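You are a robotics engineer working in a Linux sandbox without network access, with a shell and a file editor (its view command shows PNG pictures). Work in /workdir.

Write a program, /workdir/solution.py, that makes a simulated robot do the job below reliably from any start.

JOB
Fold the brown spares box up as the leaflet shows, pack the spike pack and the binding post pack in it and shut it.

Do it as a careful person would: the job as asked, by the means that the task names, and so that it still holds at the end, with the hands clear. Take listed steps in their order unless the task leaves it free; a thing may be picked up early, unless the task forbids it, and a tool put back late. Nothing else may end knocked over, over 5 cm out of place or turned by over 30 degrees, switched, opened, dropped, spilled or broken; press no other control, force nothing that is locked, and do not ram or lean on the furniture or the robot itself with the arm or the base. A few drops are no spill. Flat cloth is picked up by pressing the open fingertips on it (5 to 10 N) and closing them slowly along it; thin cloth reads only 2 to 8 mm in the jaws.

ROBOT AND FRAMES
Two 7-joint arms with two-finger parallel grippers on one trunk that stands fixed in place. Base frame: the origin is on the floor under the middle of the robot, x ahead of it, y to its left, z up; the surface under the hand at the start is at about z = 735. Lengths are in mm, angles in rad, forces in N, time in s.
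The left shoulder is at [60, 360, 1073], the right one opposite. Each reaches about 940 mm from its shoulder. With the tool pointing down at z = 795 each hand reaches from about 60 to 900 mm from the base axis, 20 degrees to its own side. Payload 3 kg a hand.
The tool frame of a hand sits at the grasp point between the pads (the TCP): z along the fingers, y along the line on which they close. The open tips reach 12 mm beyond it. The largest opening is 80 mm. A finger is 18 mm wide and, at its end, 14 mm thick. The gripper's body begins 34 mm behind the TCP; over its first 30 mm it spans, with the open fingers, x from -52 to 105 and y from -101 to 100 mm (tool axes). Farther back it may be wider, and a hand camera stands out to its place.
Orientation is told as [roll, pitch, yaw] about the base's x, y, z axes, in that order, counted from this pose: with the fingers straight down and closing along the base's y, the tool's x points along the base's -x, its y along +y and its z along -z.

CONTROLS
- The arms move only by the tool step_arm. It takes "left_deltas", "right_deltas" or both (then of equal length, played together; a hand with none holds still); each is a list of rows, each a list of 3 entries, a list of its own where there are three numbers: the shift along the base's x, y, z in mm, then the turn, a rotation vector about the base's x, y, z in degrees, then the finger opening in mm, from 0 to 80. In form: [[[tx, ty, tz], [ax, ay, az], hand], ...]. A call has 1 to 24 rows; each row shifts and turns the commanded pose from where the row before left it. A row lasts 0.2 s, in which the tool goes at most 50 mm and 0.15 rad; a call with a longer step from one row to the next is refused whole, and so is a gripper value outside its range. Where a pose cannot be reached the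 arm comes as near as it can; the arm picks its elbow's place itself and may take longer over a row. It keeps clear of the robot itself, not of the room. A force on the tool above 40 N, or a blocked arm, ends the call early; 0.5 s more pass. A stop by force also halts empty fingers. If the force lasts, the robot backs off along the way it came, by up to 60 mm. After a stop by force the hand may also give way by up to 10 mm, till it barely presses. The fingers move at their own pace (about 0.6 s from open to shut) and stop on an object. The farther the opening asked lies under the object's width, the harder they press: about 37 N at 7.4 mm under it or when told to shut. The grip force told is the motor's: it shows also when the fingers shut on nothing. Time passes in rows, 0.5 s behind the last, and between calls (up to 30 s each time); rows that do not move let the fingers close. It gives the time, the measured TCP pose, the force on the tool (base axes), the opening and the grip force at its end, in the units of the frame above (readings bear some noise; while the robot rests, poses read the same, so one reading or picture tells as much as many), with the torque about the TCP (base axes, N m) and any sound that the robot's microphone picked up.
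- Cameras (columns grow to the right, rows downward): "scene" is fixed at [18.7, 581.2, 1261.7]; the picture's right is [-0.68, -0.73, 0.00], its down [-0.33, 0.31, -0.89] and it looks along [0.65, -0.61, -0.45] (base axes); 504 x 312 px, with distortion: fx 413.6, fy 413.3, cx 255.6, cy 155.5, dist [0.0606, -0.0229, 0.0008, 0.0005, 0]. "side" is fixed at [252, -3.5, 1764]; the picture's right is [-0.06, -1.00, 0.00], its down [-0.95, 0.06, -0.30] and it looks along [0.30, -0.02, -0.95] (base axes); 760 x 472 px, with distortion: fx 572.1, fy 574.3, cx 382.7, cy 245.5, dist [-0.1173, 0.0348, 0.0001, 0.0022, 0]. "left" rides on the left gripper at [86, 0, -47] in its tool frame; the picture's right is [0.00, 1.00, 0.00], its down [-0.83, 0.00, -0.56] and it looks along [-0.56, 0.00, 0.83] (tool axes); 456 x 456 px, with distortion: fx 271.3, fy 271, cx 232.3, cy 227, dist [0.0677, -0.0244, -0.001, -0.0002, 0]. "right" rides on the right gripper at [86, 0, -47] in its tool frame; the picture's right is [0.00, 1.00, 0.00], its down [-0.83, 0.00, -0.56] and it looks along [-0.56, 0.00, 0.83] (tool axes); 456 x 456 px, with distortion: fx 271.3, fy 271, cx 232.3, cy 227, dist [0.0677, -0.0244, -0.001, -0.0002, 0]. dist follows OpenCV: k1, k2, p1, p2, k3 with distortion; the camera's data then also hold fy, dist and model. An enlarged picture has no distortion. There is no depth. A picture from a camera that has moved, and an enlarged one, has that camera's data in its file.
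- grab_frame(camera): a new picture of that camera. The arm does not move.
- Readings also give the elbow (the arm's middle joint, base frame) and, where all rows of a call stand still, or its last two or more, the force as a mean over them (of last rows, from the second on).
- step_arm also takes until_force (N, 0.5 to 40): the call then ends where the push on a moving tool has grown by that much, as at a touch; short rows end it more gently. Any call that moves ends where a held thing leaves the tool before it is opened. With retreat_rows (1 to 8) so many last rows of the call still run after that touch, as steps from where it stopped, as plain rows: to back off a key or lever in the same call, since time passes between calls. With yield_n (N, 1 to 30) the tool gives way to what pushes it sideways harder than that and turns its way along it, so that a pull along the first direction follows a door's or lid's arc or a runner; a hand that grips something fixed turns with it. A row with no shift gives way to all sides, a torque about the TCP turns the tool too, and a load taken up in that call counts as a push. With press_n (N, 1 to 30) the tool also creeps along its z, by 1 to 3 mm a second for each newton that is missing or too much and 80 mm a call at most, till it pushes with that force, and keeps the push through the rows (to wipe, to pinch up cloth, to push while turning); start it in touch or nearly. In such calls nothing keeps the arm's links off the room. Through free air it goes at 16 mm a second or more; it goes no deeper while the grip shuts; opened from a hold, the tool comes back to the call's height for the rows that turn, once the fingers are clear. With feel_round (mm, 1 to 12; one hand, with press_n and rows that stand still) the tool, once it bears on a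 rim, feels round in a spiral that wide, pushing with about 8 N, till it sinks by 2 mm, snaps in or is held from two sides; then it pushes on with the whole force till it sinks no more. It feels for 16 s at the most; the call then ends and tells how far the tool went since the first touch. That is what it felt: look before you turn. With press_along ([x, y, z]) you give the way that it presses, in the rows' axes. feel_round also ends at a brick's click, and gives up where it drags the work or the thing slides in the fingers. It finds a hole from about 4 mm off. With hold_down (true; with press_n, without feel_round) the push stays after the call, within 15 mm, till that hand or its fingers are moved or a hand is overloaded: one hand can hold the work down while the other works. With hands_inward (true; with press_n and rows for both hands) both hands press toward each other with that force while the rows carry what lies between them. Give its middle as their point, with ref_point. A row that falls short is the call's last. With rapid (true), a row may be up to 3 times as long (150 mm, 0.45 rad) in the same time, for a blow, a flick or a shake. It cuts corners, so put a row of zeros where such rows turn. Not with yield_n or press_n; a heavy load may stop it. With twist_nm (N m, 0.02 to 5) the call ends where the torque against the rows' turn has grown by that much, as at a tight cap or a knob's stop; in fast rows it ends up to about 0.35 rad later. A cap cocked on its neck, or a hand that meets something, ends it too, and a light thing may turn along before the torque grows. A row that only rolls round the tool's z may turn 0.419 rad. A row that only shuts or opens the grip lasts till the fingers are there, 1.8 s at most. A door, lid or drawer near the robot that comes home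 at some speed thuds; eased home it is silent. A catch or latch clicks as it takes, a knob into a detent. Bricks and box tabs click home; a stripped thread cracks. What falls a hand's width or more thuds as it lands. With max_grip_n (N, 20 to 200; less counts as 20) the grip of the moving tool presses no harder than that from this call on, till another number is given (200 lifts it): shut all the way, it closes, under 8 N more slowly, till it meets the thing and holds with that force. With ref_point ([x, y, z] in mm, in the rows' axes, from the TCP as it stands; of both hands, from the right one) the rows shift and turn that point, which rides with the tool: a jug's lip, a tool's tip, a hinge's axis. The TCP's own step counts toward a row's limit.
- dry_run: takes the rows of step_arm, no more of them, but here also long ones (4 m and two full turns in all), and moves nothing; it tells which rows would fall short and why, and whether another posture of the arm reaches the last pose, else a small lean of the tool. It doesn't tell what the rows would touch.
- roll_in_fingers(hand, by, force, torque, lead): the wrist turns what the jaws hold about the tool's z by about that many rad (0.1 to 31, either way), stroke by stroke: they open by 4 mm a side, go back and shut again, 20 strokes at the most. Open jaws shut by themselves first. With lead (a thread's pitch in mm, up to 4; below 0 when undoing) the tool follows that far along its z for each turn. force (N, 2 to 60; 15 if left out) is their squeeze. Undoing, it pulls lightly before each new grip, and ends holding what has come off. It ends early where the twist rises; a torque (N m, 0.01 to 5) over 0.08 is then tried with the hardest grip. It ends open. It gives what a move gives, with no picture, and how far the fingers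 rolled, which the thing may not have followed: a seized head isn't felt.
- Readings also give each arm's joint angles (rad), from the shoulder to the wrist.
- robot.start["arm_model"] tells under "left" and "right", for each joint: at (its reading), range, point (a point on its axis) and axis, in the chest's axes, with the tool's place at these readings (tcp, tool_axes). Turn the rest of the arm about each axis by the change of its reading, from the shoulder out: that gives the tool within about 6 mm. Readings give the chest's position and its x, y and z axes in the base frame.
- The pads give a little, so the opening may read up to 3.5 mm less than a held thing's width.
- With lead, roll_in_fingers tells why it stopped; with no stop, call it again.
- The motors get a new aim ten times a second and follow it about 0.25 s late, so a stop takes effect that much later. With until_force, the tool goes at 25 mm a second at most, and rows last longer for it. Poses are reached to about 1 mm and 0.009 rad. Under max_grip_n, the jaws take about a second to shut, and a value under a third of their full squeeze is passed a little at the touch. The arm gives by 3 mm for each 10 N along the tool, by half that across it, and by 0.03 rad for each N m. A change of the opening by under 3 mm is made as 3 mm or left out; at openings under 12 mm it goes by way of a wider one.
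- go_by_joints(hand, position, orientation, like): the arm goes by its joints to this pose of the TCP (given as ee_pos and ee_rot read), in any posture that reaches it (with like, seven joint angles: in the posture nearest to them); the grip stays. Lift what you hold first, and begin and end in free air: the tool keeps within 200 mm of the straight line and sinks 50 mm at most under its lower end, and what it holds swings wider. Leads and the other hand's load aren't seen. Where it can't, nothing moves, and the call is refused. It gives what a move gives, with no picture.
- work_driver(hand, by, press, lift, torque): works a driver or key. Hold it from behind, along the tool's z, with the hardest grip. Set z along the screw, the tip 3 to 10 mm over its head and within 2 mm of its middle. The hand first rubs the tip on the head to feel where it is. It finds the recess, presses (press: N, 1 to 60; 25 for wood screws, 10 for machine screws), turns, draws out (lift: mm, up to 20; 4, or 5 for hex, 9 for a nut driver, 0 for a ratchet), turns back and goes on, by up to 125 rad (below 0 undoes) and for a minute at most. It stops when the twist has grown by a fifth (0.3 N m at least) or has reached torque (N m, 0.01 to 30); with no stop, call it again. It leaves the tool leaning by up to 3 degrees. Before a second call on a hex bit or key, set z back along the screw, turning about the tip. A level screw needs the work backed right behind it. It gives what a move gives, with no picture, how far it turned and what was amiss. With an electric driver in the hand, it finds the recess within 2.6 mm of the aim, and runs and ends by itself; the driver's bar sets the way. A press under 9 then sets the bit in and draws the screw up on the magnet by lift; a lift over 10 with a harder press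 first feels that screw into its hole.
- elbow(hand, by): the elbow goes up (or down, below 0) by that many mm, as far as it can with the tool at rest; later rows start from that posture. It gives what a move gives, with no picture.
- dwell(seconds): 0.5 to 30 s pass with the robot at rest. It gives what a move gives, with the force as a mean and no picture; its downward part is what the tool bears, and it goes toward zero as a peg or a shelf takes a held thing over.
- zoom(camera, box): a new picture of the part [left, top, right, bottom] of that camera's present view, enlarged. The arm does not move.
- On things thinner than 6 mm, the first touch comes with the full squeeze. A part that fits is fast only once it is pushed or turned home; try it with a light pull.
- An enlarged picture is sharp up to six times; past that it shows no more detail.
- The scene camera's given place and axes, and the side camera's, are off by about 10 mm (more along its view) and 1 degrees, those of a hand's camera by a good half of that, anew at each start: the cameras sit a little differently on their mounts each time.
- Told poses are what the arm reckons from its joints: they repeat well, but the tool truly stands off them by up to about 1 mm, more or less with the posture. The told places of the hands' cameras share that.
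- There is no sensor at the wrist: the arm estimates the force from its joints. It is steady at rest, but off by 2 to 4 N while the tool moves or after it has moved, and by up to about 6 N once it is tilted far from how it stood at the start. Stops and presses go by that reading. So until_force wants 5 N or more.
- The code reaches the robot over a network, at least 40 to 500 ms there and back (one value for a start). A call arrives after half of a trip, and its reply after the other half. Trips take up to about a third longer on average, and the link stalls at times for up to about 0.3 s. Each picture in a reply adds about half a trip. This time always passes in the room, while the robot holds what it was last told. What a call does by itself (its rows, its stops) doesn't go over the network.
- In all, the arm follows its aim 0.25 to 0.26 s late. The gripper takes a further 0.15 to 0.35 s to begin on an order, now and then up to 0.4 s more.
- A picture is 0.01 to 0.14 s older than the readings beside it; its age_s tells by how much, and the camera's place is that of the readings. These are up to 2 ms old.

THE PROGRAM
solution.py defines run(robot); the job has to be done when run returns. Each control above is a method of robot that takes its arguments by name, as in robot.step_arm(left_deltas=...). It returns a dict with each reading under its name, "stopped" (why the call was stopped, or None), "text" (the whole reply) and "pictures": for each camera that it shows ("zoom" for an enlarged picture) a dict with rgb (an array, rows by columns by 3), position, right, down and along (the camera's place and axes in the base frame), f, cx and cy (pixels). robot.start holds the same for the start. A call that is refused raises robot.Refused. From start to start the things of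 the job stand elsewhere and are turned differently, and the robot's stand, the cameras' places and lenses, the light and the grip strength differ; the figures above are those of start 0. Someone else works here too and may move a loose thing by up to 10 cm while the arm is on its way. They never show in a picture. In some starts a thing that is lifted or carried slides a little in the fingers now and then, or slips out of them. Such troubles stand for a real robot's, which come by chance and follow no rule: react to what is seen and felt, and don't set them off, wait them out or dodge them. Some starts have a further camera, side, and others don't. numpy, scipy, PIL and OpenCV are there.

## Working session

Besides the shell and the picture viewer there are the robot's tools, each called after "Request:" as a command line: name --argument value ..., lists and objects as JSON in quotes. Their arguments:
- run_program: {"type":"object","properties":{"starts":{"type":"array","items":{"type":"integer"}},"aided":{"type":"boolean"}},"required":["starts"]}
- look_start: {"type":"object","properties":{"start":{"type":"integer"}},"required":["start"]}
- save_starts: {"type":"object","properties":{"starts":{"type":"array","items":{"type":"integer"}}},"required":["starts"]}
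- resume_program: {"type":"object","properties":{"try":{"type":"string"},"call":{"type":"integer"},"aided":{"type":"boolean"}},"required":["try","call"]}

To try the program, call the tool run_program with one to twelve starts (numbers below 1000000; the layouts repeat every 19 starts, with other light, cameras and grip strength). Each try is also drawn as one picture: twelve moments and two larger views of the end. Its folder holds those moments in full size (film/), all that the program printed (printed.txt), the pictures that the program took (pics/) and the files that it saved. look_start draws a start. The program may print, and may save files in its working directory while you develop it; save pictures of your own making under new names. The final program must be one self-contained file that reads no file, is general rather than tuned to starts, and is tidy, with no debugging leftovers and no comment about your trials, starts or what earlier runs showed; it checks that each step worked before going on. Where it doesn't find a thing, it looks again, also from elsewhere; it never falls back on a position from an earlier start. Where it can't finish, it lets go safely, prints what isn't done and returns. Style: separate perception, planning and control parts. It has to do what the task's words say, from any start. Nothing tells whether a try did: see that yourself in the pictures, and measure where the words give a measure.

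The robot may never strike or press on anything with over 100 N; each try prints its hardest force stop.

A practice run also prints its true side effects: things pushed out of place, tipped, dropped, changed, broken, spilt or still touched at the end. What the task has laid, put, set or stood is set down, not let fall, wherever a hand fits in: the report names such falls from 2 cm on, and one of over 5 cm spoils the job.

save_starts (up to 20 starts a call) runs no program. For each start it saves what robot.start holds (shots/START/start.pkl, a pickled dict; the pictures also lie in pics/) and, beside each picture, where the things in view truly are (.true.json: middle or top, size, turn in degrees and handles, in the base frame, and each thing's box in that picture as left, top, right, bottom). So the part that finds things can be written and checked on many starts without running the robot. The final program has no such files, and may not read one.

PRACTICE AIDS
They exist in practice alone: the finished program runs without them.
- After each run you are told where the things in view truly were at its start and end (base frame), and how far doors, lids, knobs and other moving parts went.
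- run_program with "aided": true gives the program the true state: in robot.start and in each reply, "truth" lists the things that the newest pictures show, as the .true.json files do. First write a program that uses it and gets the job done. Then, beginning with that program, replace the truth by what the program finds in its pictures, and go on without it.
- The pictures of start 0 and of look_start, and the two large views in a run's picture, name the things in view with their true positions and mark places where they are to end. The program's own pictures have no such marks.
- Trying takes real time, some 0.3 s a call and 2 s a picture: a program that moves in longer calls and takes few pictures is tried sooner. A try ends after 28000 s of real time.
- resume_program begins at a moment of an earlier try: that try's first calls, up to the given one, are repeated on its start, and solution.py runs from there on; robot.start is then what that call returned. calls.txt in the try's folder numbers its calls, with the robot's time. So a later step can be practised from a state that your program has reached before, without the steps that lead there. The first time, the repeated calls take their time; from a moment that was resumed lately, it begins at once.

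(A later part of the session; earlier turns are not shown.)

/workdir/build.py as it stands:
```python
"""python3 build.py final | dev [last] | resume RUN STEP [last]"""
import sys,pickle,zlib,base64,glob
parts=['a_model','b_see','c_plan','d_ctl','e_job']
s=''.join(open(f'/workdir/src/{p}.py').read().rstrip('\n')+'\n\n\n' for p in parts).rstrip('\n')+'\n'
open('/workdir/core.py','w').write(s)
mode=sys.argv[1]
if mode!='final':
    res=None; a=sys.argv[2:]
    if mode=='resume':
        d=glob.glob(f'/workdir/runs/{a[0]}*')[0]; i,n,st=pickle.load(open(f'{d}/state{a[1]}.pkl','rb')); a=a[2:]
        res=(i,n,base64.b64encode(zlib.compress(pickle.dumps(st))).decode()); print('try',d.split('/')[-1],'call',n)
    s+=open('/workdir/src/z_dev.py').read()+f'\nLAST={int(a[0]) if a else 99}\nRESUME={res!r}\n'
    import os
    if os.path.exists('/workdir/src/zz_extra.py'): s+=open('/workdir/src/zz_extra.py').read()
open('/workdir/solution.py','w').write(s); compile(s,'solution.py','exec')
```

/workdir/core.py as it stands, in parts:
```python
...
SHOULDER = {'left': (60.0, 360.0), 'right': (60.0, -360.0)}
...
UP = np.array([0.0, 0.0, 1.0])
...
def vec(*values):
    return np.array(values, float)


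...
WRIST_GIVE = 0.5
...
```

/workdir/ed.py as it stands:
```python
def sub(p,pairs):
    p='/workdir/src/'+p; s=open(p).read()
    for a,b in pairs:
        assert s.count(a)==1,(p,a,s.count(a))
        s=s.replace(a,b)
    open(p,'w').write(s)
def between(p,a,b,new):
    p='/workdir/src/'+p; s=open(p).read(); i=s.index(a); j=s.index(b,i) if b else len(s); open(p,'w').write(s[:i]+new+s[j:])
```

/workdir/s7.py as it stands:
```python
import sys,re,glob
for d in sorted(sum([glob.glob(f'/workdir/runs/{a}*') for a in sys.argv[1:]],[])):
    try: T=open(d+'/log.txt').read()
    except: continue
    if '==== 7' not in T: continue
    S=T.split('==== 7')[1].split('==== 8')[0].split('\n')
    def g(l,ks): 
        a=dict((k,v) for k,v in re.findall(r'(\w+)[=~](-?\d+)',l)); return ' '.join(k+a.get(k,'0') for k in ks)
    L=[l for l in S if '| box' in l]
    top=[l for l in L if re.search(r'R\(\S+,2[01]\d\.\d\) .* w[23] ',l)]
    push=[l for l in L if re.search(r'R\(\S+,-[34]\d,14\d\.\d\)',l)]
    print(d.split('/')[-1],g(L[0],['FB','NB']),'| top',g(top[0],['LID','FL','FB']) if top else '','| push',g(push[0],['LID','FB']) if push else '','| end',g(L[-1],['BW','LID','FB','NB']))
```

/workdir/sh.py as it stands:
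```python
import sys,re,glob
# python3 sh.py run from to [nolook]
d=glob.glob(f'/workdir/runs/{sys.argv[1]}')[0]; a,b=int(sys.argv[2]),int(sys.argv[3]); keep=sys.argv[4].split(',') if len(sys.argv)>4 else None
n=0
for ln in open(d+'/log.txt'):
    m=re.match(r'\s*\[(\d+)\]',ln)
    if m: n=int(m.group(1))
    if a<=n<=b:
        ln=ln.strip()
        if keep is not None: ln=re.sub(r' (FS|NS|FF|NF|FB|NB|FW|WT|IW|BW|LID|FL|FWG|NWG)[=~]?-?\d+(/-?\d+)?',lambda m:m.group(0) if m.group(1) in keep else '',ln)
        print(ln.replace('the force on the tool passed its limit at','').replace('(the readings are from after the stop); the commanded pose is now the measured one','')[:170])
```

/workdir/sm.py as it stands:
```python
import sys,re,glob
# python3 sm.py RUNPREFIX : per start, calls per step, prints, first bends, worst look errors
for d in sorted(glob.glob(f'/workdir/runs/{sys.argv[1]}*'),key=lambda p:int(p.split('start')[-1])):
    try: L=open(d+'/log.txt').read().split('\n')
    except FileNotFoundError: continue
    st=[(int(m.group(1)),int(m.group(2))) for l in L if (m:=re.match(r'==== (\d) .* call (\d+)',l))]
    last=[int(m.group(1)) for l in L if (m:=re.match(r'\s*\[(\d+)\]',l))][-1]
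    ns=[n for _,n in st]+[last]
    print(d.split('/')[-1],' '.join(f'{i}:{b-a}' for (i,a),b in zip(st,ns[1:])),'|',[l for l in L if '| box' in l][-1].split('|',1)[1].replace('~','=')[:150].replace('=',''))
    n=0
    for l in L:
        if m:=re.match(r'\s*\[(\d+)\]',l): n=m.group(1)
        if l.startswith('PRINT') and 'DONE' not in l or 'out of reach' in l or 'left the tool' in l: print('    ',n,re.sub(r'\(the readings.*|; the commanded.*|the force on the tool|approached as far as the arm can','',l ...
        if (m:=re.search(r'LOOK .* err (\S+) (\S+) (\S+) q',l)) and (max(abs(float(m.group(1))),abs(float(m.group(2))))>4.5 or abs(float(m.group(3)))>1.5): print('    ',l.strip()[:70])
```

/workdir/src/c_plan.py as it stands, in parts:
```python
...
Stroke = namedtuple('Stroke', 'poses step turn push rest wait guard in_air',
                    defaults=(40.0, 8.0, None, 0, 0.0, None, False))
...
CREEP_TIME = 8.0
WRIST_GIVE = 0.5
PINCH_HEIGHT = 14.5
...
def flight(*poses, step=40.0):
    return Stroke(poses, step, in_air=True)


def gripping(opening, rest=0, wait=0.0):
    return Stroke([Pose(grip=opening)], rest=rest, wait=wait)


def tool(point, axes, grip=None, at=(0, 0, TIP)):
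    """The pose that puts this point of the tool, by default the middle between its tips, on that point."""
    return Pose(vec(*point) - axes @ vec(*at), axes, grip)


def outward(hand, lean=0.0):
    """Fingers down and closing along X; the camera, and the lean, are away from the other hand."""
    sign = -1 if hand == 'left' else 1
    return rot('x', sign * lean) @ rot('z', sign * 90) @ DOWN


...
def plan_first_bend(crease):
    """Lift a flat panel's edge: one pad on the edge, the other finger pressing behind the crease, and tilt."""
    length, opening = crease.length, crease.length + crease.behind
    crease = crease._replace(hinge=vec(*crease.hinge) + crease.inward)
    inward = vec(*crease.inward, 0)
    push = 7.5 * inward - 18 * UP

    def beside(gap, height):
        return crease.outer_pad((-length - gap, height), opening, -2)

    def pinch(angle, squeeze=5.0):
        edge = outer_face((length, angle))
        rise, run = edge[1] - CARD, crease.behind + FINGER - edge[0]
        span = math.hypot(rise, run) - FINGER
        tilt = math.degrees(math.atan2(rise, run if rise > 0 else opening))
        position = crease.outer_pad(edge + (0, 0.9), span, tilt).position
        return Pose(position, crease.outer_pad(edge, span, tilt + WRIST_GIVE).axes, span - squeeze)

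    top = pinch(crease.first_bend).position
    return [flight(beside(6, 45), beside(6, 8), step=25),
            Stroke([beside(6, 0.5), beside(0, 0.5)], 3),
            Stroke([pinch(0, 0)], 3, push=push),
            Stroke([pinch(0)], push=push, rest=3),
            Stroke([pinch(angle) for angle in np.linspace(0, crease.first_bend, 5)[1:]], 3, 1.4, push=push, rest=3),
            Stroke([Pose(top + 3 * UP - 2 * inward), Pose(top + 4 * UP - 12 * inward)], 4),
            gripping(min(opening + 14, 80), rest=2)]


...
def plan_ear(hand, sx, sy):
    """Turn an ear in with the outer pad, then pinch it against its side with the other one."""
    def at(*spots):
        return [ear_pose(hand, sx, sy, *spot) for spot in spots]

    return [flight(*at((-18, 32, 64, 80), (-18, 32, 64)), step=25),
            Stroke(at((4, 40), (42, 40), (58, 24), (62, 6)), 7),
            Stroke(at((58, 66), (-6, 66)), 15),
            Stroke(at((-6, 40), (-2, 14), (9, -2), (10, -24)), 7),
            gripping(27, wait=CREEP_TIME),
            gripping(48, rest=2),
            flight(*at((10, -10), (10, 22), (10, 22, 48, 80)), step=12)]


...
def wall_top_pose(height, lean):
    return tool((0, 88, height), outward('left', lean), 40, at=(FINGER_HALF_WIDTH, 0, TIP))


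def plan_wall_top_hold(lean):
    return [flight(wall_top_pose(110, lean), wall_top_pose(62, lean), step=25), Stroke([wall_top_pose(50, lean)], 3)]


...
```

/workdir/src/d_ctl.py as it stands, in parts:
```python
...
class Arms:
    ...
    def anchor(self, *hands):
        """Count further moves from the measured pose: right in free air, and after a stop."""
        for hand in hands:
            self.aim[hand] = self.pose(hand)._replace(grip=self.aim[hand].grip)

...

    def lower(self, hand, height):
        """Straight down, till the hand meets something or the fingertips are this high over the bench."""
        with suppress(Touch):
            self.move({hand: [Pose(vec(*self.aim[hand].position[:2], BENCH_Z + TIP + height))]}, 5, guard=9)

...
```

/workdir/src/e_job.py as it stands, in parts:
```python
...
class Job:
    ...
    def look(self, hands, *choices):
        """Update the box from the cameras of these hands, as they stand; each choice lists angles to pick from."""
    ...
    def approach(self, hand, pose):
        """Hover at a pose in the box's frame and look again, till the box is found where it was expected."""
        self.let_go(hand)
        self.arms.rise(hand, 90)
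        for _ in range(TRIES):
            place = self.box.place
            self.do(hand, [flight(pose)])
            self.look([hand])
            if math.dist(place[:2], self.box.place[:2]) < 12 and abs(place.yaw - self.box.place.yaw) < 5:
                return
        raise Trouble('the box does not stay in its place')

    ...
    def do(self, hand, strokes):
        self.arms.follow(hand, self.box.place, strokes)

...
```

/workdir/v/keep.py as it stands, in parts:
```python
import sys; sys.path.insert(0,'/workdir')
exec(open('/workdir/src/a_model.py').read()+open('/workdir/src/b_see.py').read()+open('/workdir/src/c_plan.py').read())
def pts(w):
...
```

```bash
cd /workdir; python3 fb.py 072; grep -E "!!|PRINT" runs/072_start15/log.txt | cut -c1-200; grep -E "^(30[12]|31[67]|33[67]) " runs/072_start15/joints.txt; python3 sh.py 072_start15 296 340 NWG | grep -v LOOK | cut -c1-90
```

```text
072_start15
   NWG[301] z1.9 H5 N18 g6 > H5 N8 g0 top0 rest0 slide0
PRINT FAILED in 6 crease the wings: creasing the near wing: no success in 6 tries
301 l[322.1, 170.0, 1119.0][0.471, 1.225, 0.66, 1.29, -0.693, 0.606, -0.351] r[234.0, -219.9, 1312.0][-2.211, -0.545, 2.403, 2.686, 1.588, 0.347, -2.873]
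302 l[322.1, 170.0, 1119.0][0.471, 1.225, 0.658, 1.292, -0.693, 0.606, -0.349] r[239.8, -263.0, 1326.9][-2.367, -0.471, 2.389, 2.608, 0.585, 0.616, -2.089]
316 l[322.1, 170.0, 1118.1][0.471, 1.227, 0.658, 1.29, -0.693, 0.606, -0.351] r[234.2, -221.0, 1312.0][-2.217, -0.543, 2.409, 2.686, 1.583, 0.342, -2.869]
317 l[322.1, 170.0, 1118.1][0.471, 1.227, 0.658, 1.288, -0.693, 0.604, -0.347] r[149.0, -55.1, 1150.0][-1.614, -1.225, 1.972, 2.704, 1.791, 1.091, -2.724]
337 l[322.0, 170.0, 1118.0][0.471, 1.225, 0.656, 1.288, -0.691, 0.604, -0.346] r[40.1, -62.0, 1204.0][-1.223, -1.129, 1.623, 2.997, 1.932, 0.984, -2.827]
[296] 666s R(-109,-266,99.8) F-1,1,2 w58 g0 | | box 493 -142 0.1
[298] 668s R(-106,-264,9.4) F-2,0,2 w58 g0 | | box 493 -142 0.1
[299] 670s R(-102,-265,2.2) F-5,-1,4 w58 g0 | | box 493 -142 0.1
[300] 671s R(-102,-265,1.9) F-5,-2,18 w58 g0 | | box 493 -142 0.1
[301] 673s R(-102,-265,1.9) F-5,1,18 w55 g6 | | box 493 -142 0.1
[302] 678s R(-97,-264,15.3) F-5,-2,8 w50 g0 | | box 493 -142 0.1
[303] 680s R(-110,-264,22.0) F0,-2,0 w50 g0 | | box 493 -142 0.1
[304] 682s R(-110,-264,21.8) F1,-0,2 w72 g0 | | box 493 -142 0.1
[305] 684s R(-110,-265,69.8) F-1,-0,1 w58 g0 | | box 493 -142 0.1
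[307] 686s R(-110,-265,110.0) F-2,-1,1 w58 g0 | | box 493 -142 0.1
[308] 688s R(1,-310,150.5) F-1,0,0 w80 g0 | | box 493 -142 0.1
[310] 690s R(0,-310,149.6) F1,-2,1 w80 g0 | | box 493 -142 0.1
[311] 691s R(-110,-265,100.1) F0,-0,1 w58 g0 | | box 493 -142 0.1
[313] 694s R(-106,-265,8.9) F0,1,4 w58 g0 | | box 493 -142 0.1
[314] 695s R(-101,-264,2.2) F-2,-0,5 w58 g0 | | box 493 -142 0.1
[315] 697s R(-101,-264,2.0) F-5,-1,15 w58 g0 | | box 493 -142 0.1
[316] 699s R(-102,-264,1.9) F-5,-1,15 w55 g7 | | box 493 -142 0.1
[317] 704s R(-102,-264,2.8) F-8,1,13 w53 g11 | NWG=3 | box 493 -142 0.2
[318] 707s R(-114,-264,8.7) F1,-1,1 w51 g0 | | box 493 -142 0.4
[319] 709s R(-114,-265,8.0) F0,-0,1 w71 g0 | | box 493 -142 0.4
[320] 710s R(-114,-264,58.0) F-1,1,1 w57 g0 | | box 493 -142 0.3
[322] 712s R(-115,-264,109.9) F1,1,1 w57 g0 | | box 493 -142 0.4
[323] 714s R(1,-310,151.0) F-1,0,-1 w80 g0 | | box 493 -142 0.4
[325] 716s R(1,-310,149.9) F-1,1,-1 w80 g0 | | box 493 -142 0.4
[326] 717s R(-108,-265,99.9) F-1,-1,3 w58 g0 | | box 493 -142 0.4
[328] 720s R(-106,-264,8.1) F-1,-1,2 w58 g0 | | box 493 -142 0.4
[329] 722s R(-101,-265,2.2) F-4,1,4 w58 g0 | | box 493 -142 0.4
[330] 723s R(-101,-265,1.8) F-6,1,14 w58 g1 | | box 493 -142 0.4
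[331] 725s R(-102,-265,1.8) F-9,-0,14 w55 g8 | | box 493 -142 0.5
[332] 730s R(-103,-265,2.6) F-9,-0,11 w53 g11 | NWG=2 | box 493 -142 0.7
[333] 732s R(-113,-264,8.4) F1,0,0 w49 g0 | | box 493 -142 0.8
[334] 733s R(-114,-264,8.6) F-0,1,0 w72 g0 | | box 493 -142 0.8
[335] 735s R(-114,-264,58.2) F-1,0,1 w58 g0 | | box 493 -142 0.7
[337] 737s R(-114,-264,109.9) F-2,-0,1 w58 g0 | | box 493 -142 0.7
[338] 738s R(1,-311,150.7) F-0,1,2 w80 g0 | | box 493 -142 0.7
[340] 740s R(2,-310,149.5) F-0,0,2 w80 g0 | | box 493 -142 0.7
```

```bash
cd /workdir && python3 sh.py 070_start12 385 400 BW,LID,FL | cut -c1-130; echo; python3 sh.py 068_start1 373 382 BW,LID,FL | cut -c1-130; echo; python3 sh.py 070_start13 374 406 BW,LID,FL | cut -c1-130
```

```text
[385] 844s L(-1,79,129.3) F-1,1,0 w56 g0 | BW=36 LID~15 FL=55 | box 585 -72 -0.0
[386] LOOK l at 584 -72 -0.1 err -1.0 0.8 -0.1 q 0.99 BW34/36 LID19/15 FL55/55
[387] 846s L(-1,81,66.1) F0,1,-1 w40 g0 | BW=36 LID=15 FL=55 | box 585 -72 -0.0
[388] 848s L(-1,81,57.3) F1,1,5 w40 g0 | BW=36 LID=15 FL=55 | box 585 -72 -0.0
[389] 850s R(42,-315,76.1) F-0,2,1 w72 g0 | BW~36 LID=15 FL=55 | box 585 -72 -0.0
[390] 856s R(41,-155,188.4) F0,0,0 w72 g0 | BW~36 LID=18 FL=55 | box 585 -72 -0.0
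[391] 860s R(41,-36,143.2) F0,-1,1 w72 g0 | BW~36 LID=35 FL=55 | box 585 -72 -0.0
[392] 862s R(42,-50,120.2) F0,0,1 w72 g0 | BW=90 LID=36 FL=55 | box 585 -72 -0.2
!! stopped in row 8 (left hand):  40 N 
PRINT shutting the lid: stopped in row 8 (left hand):  40 N 
[393] 864s L(1,80,57.7) F3,1,3 w64 g0 | BW=90 LID=36 FL=55 | box 585 -71 -0.1
[394] 866s L(-1,80,90.1) F1,2,-0 w64 g0 | BW=90 LID=36 FL=55 | box 585 -71 -0.1
[395] 867s L(-0,80,112.7) F2,1,-1 w64 g0 | BW=90 LID=36 FL=55 | box 585 -71 -0.1
[396] 869s R(42,-73,270.5) F1,0,-0 w72 g0 | BW=40 LID~36 FL=55 | box 585 -49 -0.7
[397] 872s R(4,-392,269.4) F2,1,-0 w72 g0 | BW=40 LID=16 FL=55 | box 585 -49 -0.7
[398] 874s L(-132,87,149.4) F1,1,1 w80 g0 | BW=40 LID=16 FL=55 | box 585 -49 -0.7
[399] LOOK l at 584 -49 -0.7 err -0.5 -0.3 0.1 q 0.89 0.90 BW42/40 LID13/16 FL55/55
pack 399 bindi [623. -40. -78.] miss 3.7 ([615.0, -30.0, 749.0], 89.0)
pack 399 spike [557. -88. -83.] miss 2.7 ([553.0, -84.0, 749.0], 89.0)
[400] 876s L(-0,79,130.5) F0,1,-0 w40 g0 | BW=40 LID~16 FL=55 | box 585 -49 -0.7

[373] LOOK l at 636 -18 -0.1 err 0.8 1.5 0.1 q 1.00 BW34/35 LID17/15 FL56/57
[374] 851s L(1,82,66.8) F-2,1,-1 w40 g0 | BW=35 LID=15 FL=57 | box 636 -20 -0.2
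[375] 853s L(1,82,56.4) F-2,2,3 w40 g0 | BW=35 LID=15 FL=57 | box 636 -20 -0.2
[376] 856s R(2,-308,77.7) F0,-1,1 w40 g0 | BW~35 LID=15 FL=57 | box 636 -19 -0.2
[377] 862s R(1,-150,185.8) F0,-1,0 w40 g0 | BW=60 LID=18 FL=57 | box 636 -20 -0.2
[378] 865s R(0,-32,140.4) F1,-1,2 w40 g0 | BW=90 LID=35 FL=57 | box 636 -20 -0.2
[379] 867s R(3,-35,138.5) F-0,-2,1 w72 g0 | BW=90 LID=34 FL=56 | box 636 -18 -0.0
!! stopped in row 3 (left hand):  40 N 
PRINT shutting the lid: stopped in row 3 (left hand):  40 N 
[380] 869s L(1,80,57.4) F-3,2,3 w64 g1 | BW=90 LID=34 FL=56 | box 636 -17 -0.0
[381] 870s L(1,80,90.7) F-3,1,-1 w64 g0 | BW=90 LID=34 FL=56 | box 636 -18 0.1
[382] 871s L(1,81,111.7) F-1,0,-2 w64 g0 | BW=90 LID=34 FL=56 | box 636 -18 0.0

[374] LOOK l at 581 -16 -0.3 err -0.8 -0.6 -0.1 q 0.87 BW36/38 LID19/14 FL55/55
pack 374 bindi [611.   3.  89.] miss 1.7 ([613.0, 3.0, 749.0], -90.0)
pack 374 spike [548. -53.  89.] miss 1.7 ([550.0, -51.0, 749.0], -90.0)
[374] end of step at 581 -16 -0.3 err -0.8 -0.6 -0.1 q  BW36/38 LID19/14 FL55/55
==== 9 shut the lid call 374
[375] 835s L(-1,78,129.4) F3,-0,-1 w48 g0 | BW=38 LID~14 FL=55 | box 582 -16 -0.1
[376] LOOK l at 581 -16 -0.3 err -1.0 -0.2 -0.2 q 0.99 BW36/38 LID19/14 FL55/55
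[377] 838s L(-1,80,66.7) F2,-1,2 w40 g0 | BW=38 LID=14 FL=55 | box 582 -16 -0.1
[378] 840s L(-1,80,57.2) F-0,-0,9 w40 g0 | BW=38 LID=14 FL=55 | box 582 -16 -0.2
[379] 842s R(42,-314,76.8) F-1,0,1 w72 g0 | BW~38 LID=14 FL=55 | box 582 -16 -0.2
[380] 848s R(40,-155,188.8) F-1,-1,0 w72 g0 | BW~38 LID=18 FL=55 | box 582 -16 -0.2
[381] 852s R(39,-38,143.3) F-3,-2,3 w72 g1 | BW~38 LID=35 FL=55 | box 582 -16 -0.2
[382] 854s R(40,-54,111.7) F1,0,4 w72 g0 | BW=90 LID=38 FL=55 | box 582 -16 -0.2
[383] 855s L(-0,79,89.7) F1,-0,1 w40 g0 | BW=90 LID=37 FL=55 | box 582 -15 -0.3
[384] 857s L(-3,156,167.8) F2,-0,-0 w40 g0 | BW=90 LID=36 FL=55 | box 582 -14 -0.4
[385] LOOK l at 581 -15 -0.4 err -1.2 -0.7 -0.0 q 0.86 BW89/90 LID37/36 FL55/55
[386] 860s R(40,-33,80.8) F1,-1,5 w72 g0 | BW=90 LID=66 FL=55 | box 583 -12 -0.2
[387] 864s R(-4,-70,65.6) F0,1,2 w72 g0 | BW=90 LID=67 FL=55 | box 584 -11 -0.4
[388] LOOK l at 583 -12 -0.4 err -0.9 -0.7 -0.1 q 0.92 BW90/90 LID67/66 FL55/55
[389] 866s R(-3,-64,61.1) F0,-3,3 w72 g0 | BW=90 LID=65 FL=55 | box 585 -6 -0.2
[390] 868s L(-1,115,68.4) F2,0,-1 w40 g0 | BW=90 LID=65 FL=55 | box 585 -6 -0.2
[391] 871s L(-1,79,58.7) F1,6,1 w40 g0 | BW=86 LID=69 FL=95 | box 585 -6 -0.2
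[392] 873s R(-2,-63,63.0) F-3,-4,9 w72 g0 | BW=89 LID=67 FL=102 | box 585 -6 -0.2
[393] 874s R(-2,-61,59.8) F1,-1,6 w72 g0 | BW=90 LID=71 FL=111 | box 586 -6 -0.2
[394] 875s R(-2,-61,55.6) F-1,-2,4 w72 g0 | BW=87 LID=82 FL=108 | box 586 -6 -0.2
[395] 877s L(-2,94,62.2) F1,-1,-2 w40 g0 | BW=87 LID=83 FL=92 | box 586 -6 -0.2
[396] 878s R(-3,-60,52.6) F-1,-2,4 w72 g0 | BW=87 LID=87 FL=91 | box 586 -6 -0.2
[397] 879s R(-3,-60,50.1) F-1,-0,4 w72 g1 | BW=87 LID=91 FL=88 | box 585 -6 -0.2
[398] 880s R(-2,-59,47.6) F-2,-0,2 w72 g0 | BW=88 LID=95 FL=85 | box 585 -6 -0.2
[399] 882s L(-1,134,127.5) F3,-1,-1 w40 g0 | BW=88 LID=95 FL=85 | box 585 -6 -0.2
[400] 883s R(-3,-66,55.1) F-1,1,-1 w72 g0 | BW=88 LID=95 FL=85 | box 586 -6 -0.2
[401] 885s R(-3,-66,153.7) F-1,0,-0 w72 g0 | BW=88 LID=95 FL=85 | box 586 -6 -0.2
[402] 887s L(-133,104,150.4) F2,-1,-1 w80 g0 | BW=88 LID=95 FL~85 | box 586 -6 -0.2
[403] LOOK l at 585 -6 -0.4 err -0.7 -0.5 -0.1 q 0.91 0.92 BW85/88 LID95/95 FL56/85
[403] end of step at 585 -6 -0.4 err -0.7 -0.5 -0.1 q  BW85/88 LID95/95 FL56/85
PRINT DONE 886.8
[404] 890s R(-3,-66,270.7) F-1,-1,-0 w72 g0 | BW=88 LID=95 FL=85 | box 586 -6 -0.3
[405] 893s R(-1,-370,270.7) F-2,2,2 w72 g0 | BW=88 LID=95 FL=85 | box 586 -6 -0.3
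```

```bash
cd /workdir && python3 - <<'E'
from ed import *
sub('d_ctl.py',[("""    def lower(self, hand, height):""",
'''    def lift_elbow(self, hand):
        """Put an elbow that has drifted in toward the other arm back up."""
        out = vec(*(self.aim[hand].position[:2] - SHOULDER[hand]), 0)
        inward = np.cross(UP, out / np.linalg.norm(out)) * (-1 if hand == 'left' else 1)
        if (vec(*self.reading[hand + '_elbow']) - vec(*SHOULDER[hand], 0)) @ inward > 50:
            self.reading = self.robot.elbow(hand=hand, by=150)
            self.anchor(hand)

    def lower(self, hand, height):''')])
sub('e_job.py',[("""            self.do(hand, [flight(pose)])
            self.look([hand])""","""            self.do(hand, [flight(pose)])
            self.arms.lift_elbow(hand)
            self.look([hand])""")])
sub('c_plan.py',[("WRIST_GIVE = 0.5","WRIST_GIVE = 1.3"),
("[1:]], 3, 1.4, push=push, rest=3),","[1:]], 3, 2, push=push, rest=3),"),
("""    \"\"\"Turn an ear in with the outer pad, then pinch it against its side with the other one.\"\"\"""",
"""    \"\"\"Turn an ear in with the outer pad, then pinch it against its side with the other one.

    A back ear is pinched closer: if it stood out behind, the back wall would jam under it.\"\"\""""),
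("gripping(27, wait=CREEP_TIME)","gripping(27 if sy > 0 else 23, wait=CREEP_TIME)"),
("return tool((0, 88, height), outward('left', lean), 40","return tool((0, 92, height), outward('left', lean), 40"),
("wall_top_pose(62, lean), step=25), Stroke([wall_top_pose(50, lean)], 3)","wall_top_pose(60, lean), step=25), Stroke([wall_top_pose(48, lean)], 3)"),
])
E
python3 build.py resume 070_start15 6
```

```text
try 070_start15 call 287
```

Request:
resume_program --try "070_start15" --call 287 --aided true

```text
start 15: the program ran to its end; ended at 957 s after 140 calls; force stops 0; side effects: none; picture: runs/073_start15/film.png
truly, at the start (base frame, mm): brown spares box middle [550.0, -196.0, 736.0], turned 175.0 degrees; spike pack middle [649.0, 53.0, 746.0], turned -62.0 degrees; brown spares box inside top [550.0, -198.0, 738.0], turned 175.0 degrees; binding post pack middle [498.0, 145.0, 746.0], turned -2.0 degrees; brown spares box back wall middle [540.0, -308.0, 736.0], turned to -0.0 degrees (shut 90.0, open 0.0); leaflet middle [811.0, 0.0, 868.0], turned 90.0 degrees; brown spares box left back ear middle [656.0, -318.0, 736.0], turned to 0.0 degrees (shut 90.0, open 0.0); brown spares box lid middle [529.0, -414.0, 736.0], turned to 0.0 degrees (shut 90.0, open 0.0); brown spares box left lid wing middle [636.0, -428.0, 736.0], turned to 0.0 degrees (shut 90.0, open 0.0); brown spares box left side middle [667.0, -207.0, 736.0], turned to 0.0 degrees (shut 90.0, open 0.0); brown spares box inner wall middle [566.0, -27.0, 736.0], turned to -0.0 degrees (shut 90.0, open 0.0); brown spares box right back ear middle [423.0, -296.0, 736.0], turned to 0.0 degrees (shut 90.0, open 0.0); brown spares box right lid wing middle [423.0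, -408.0, 736.0], turned to 0.0 degrees (shut 90.0, open 0.0); brown spares box wall top middle [563.0, -55.0, 736.0], turned to -0.0 degrees (shut 90.0, open 0.0); leaflet middle [818.0, -463.0, 868.0], turned -89.0 degrees; brown spares box right side middle [433.0, -185.0, 736.0], turned to 0.0 degrees (shut 90.0, open 0.0)
truly, at the end (base frame, mm): brown spares box middle [497.0, -139.0, 736.0], turned 179.0 degrees; spike pack middle [466.0, -175.0, 749.0], turned -91.0 degrees; binding post pack middle [530.0, -120.0, 749.0], turned -91.0 degrees; brown spares box right front ear middle [436.0, -55.0, 762.0], turned to 89.6 degrees (shut 90.0, open 0.0); brown spares box wall top middle [498.0, -56.0, 788.0], turned to 87.9 degrees (shut 90.0, open 0.0); brown spares box right side middle [406.0, -139.0, 762.0], turned to 89.7 degrees (shut 90.0, open 0.0); brown spares box right lid wing middle [411.0, -143.0, 764.0], turned to 91.8 degrees (shut 90.0, open 0.0); brown spares box front wall middle [498.0, -53.0, 762.0], turned to 89.4 degrees (shut 90.0, open 0.0); brown spares box inner wall middle [498.0, -60.0, 763.0], turned to 91.3 degrees (shut 90.0, open 0.0); brown spares box lid flap middle [498.0, -64.0, 760.0], turned to 85.1 degrees (shut 90.0, open 0.0); brown spares box lid middle [497.0, -147.0, 784.0], turned to 94.6 degrees (shut 90.0, open 0.0); brown spares box right back ear middle [433.0, -222.0, 762.0], turned to 89.5 degrees (shut 90.0, open 0.0); brown spares box back wall middle [496.0, -227.0, 762.0], turned to 87.7 degrees (shut 90.0, open 0.0); brown spares box left lid wing middle [582.0, -145.0, 764.0], turned to 96.3 degrees (shut 90.0, open 0.0); brown spares box left side middle [589.0, -140.0, 762.0], turned to 90.0 degrees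 (shut 90.0, open 0.0); brown spares box left back ear middle [559.0, -224.0, 762.0], turned to 89.5 degrees (shut 90.0, open 0.0)
truly, parts that move: brown spares box back wall turns from 90 (shut) to 0 (open) degrees: -0 at the start, -0.1 to 90.5 on the way, 87.7 at the end; brown spares box left back ear turns from 90 (shut) to 0 (open) degrees: 0 at the start, 0 to 90 on the way, 89.5 at the end; brown spares box lid turns from 90 (shut) to 0 (open) degrees: 0 at the start, 0 to 94.6 on the way, 94.6 at the end; brown spares box left lid wing turns from 90 (shut) to 0 (open) degrees: 0 at the start, 0 to 163.1 on the way, 96.3 at the end; brown spares box left side turns from 90 (shut) to 0 (open) degrees: 0 at the start, 0 to 90.1 on the way, 90 at the end; brown spares box inner wall turns from 90 (shut) to 0 (open) degrees: -0 at the start, -0 to 91.7 on the way, 91.3 at the end; brown spares box right back ear turns from 90 (shut) to 0 (open) degrees: 0 at the start, 0 to 90 on the way, 89.5 at the end; brown spares box right lid wing turns from 90 (shut) to 0 (open) degrees: 0 at the start, 0 to 162.4 on the way, 91.8 at the end
DONE 951.4
```

```bash
cd /workdir; python3 sm.py 073; python3 fb.py 073; sed -n '8,20p' runs/073_start15/joints.txt | cut -d']' -f3-
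```

```text
073_start15 6:49 7:28 8:32 9:31 |  FS90 NS90 FF90 NF90 FB90 NB90 FW89 WT88 IW91 BW88 LID95 FL85 FWG96 NWG92 | box 497 -140 -0.6
     296 !! right hand out of reach, : row 1
073_start15
   NWG[301] z1.9 H7 N13 g10 > H4 N10 g0 top8 rest8 slide1
   FWG[322] z1.5 H8 N18 g13 > H15 N16 g4 top32 rest12 slide1
 r[113.9, -311.9, 1391.9][-1.04, -0.18, 1.026, 2.929, 0.478, 0.342, -2.037]
 r[220.1, -465.1, 1338.1][-0.686, 0.375, 0.251, 2.728, -1.401, 0.075, -0.621]
 r[227.0, -468.1, 1332.1][-0.682, 0.403, 0.26, 2.704, -1.368, 0.093, -0.644]
 r[227.1, -469.0, 1332.0][-0.684, 0.407, 0.26, 2.704, -1.367, 0.089, -0.651]
 r[227.1, -469.0, 1332.0][-0.681, 0.407, 0.253, 2.704, -1.379, 0.087, -0.639]
 r[218.1, -484.1, 1331.1][-0.927, 0.445, 0.686, 2.587, -0.607, 0.663, -1.241]
 r[208.8, -477.9, 1338.9][-0.955, 0.405, 0.709, 2.628, -0.579, 0.656, -1.264]
 r[209.0, -476.9, 1339.0][-0.956, 0.403, 0.709, 2.63, -0.579, 0.656, -1.264]
 r[147.2, -395.8, 1385.8][-1.23, 0.061, 1.011, 2.923, -0.276, 0.202, -1.52]
 r[211.1, -455.0, 1346.1][-0.656, 0.326, 0.209, 2.765, -1.374, 0.04, -0.653]
 r[197.1, -455.0, 1354.1][-0.841, 0.297, 0.49, 2.745, -0.929, 0.15, -1.023]
 r[217.1, -471.1, 1337.0][-0.834, 0.398, 0.532, 2.625, -0.843, 0.262, -1.082]
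 r[233.2, -476.1, 1325.0][-0.771, 0.454, 0.468, 2.58, -0.904, 0.248, -1.03]
```

```bash
cd /workdir
python3 build.py dev
```

```text
(no output)
```

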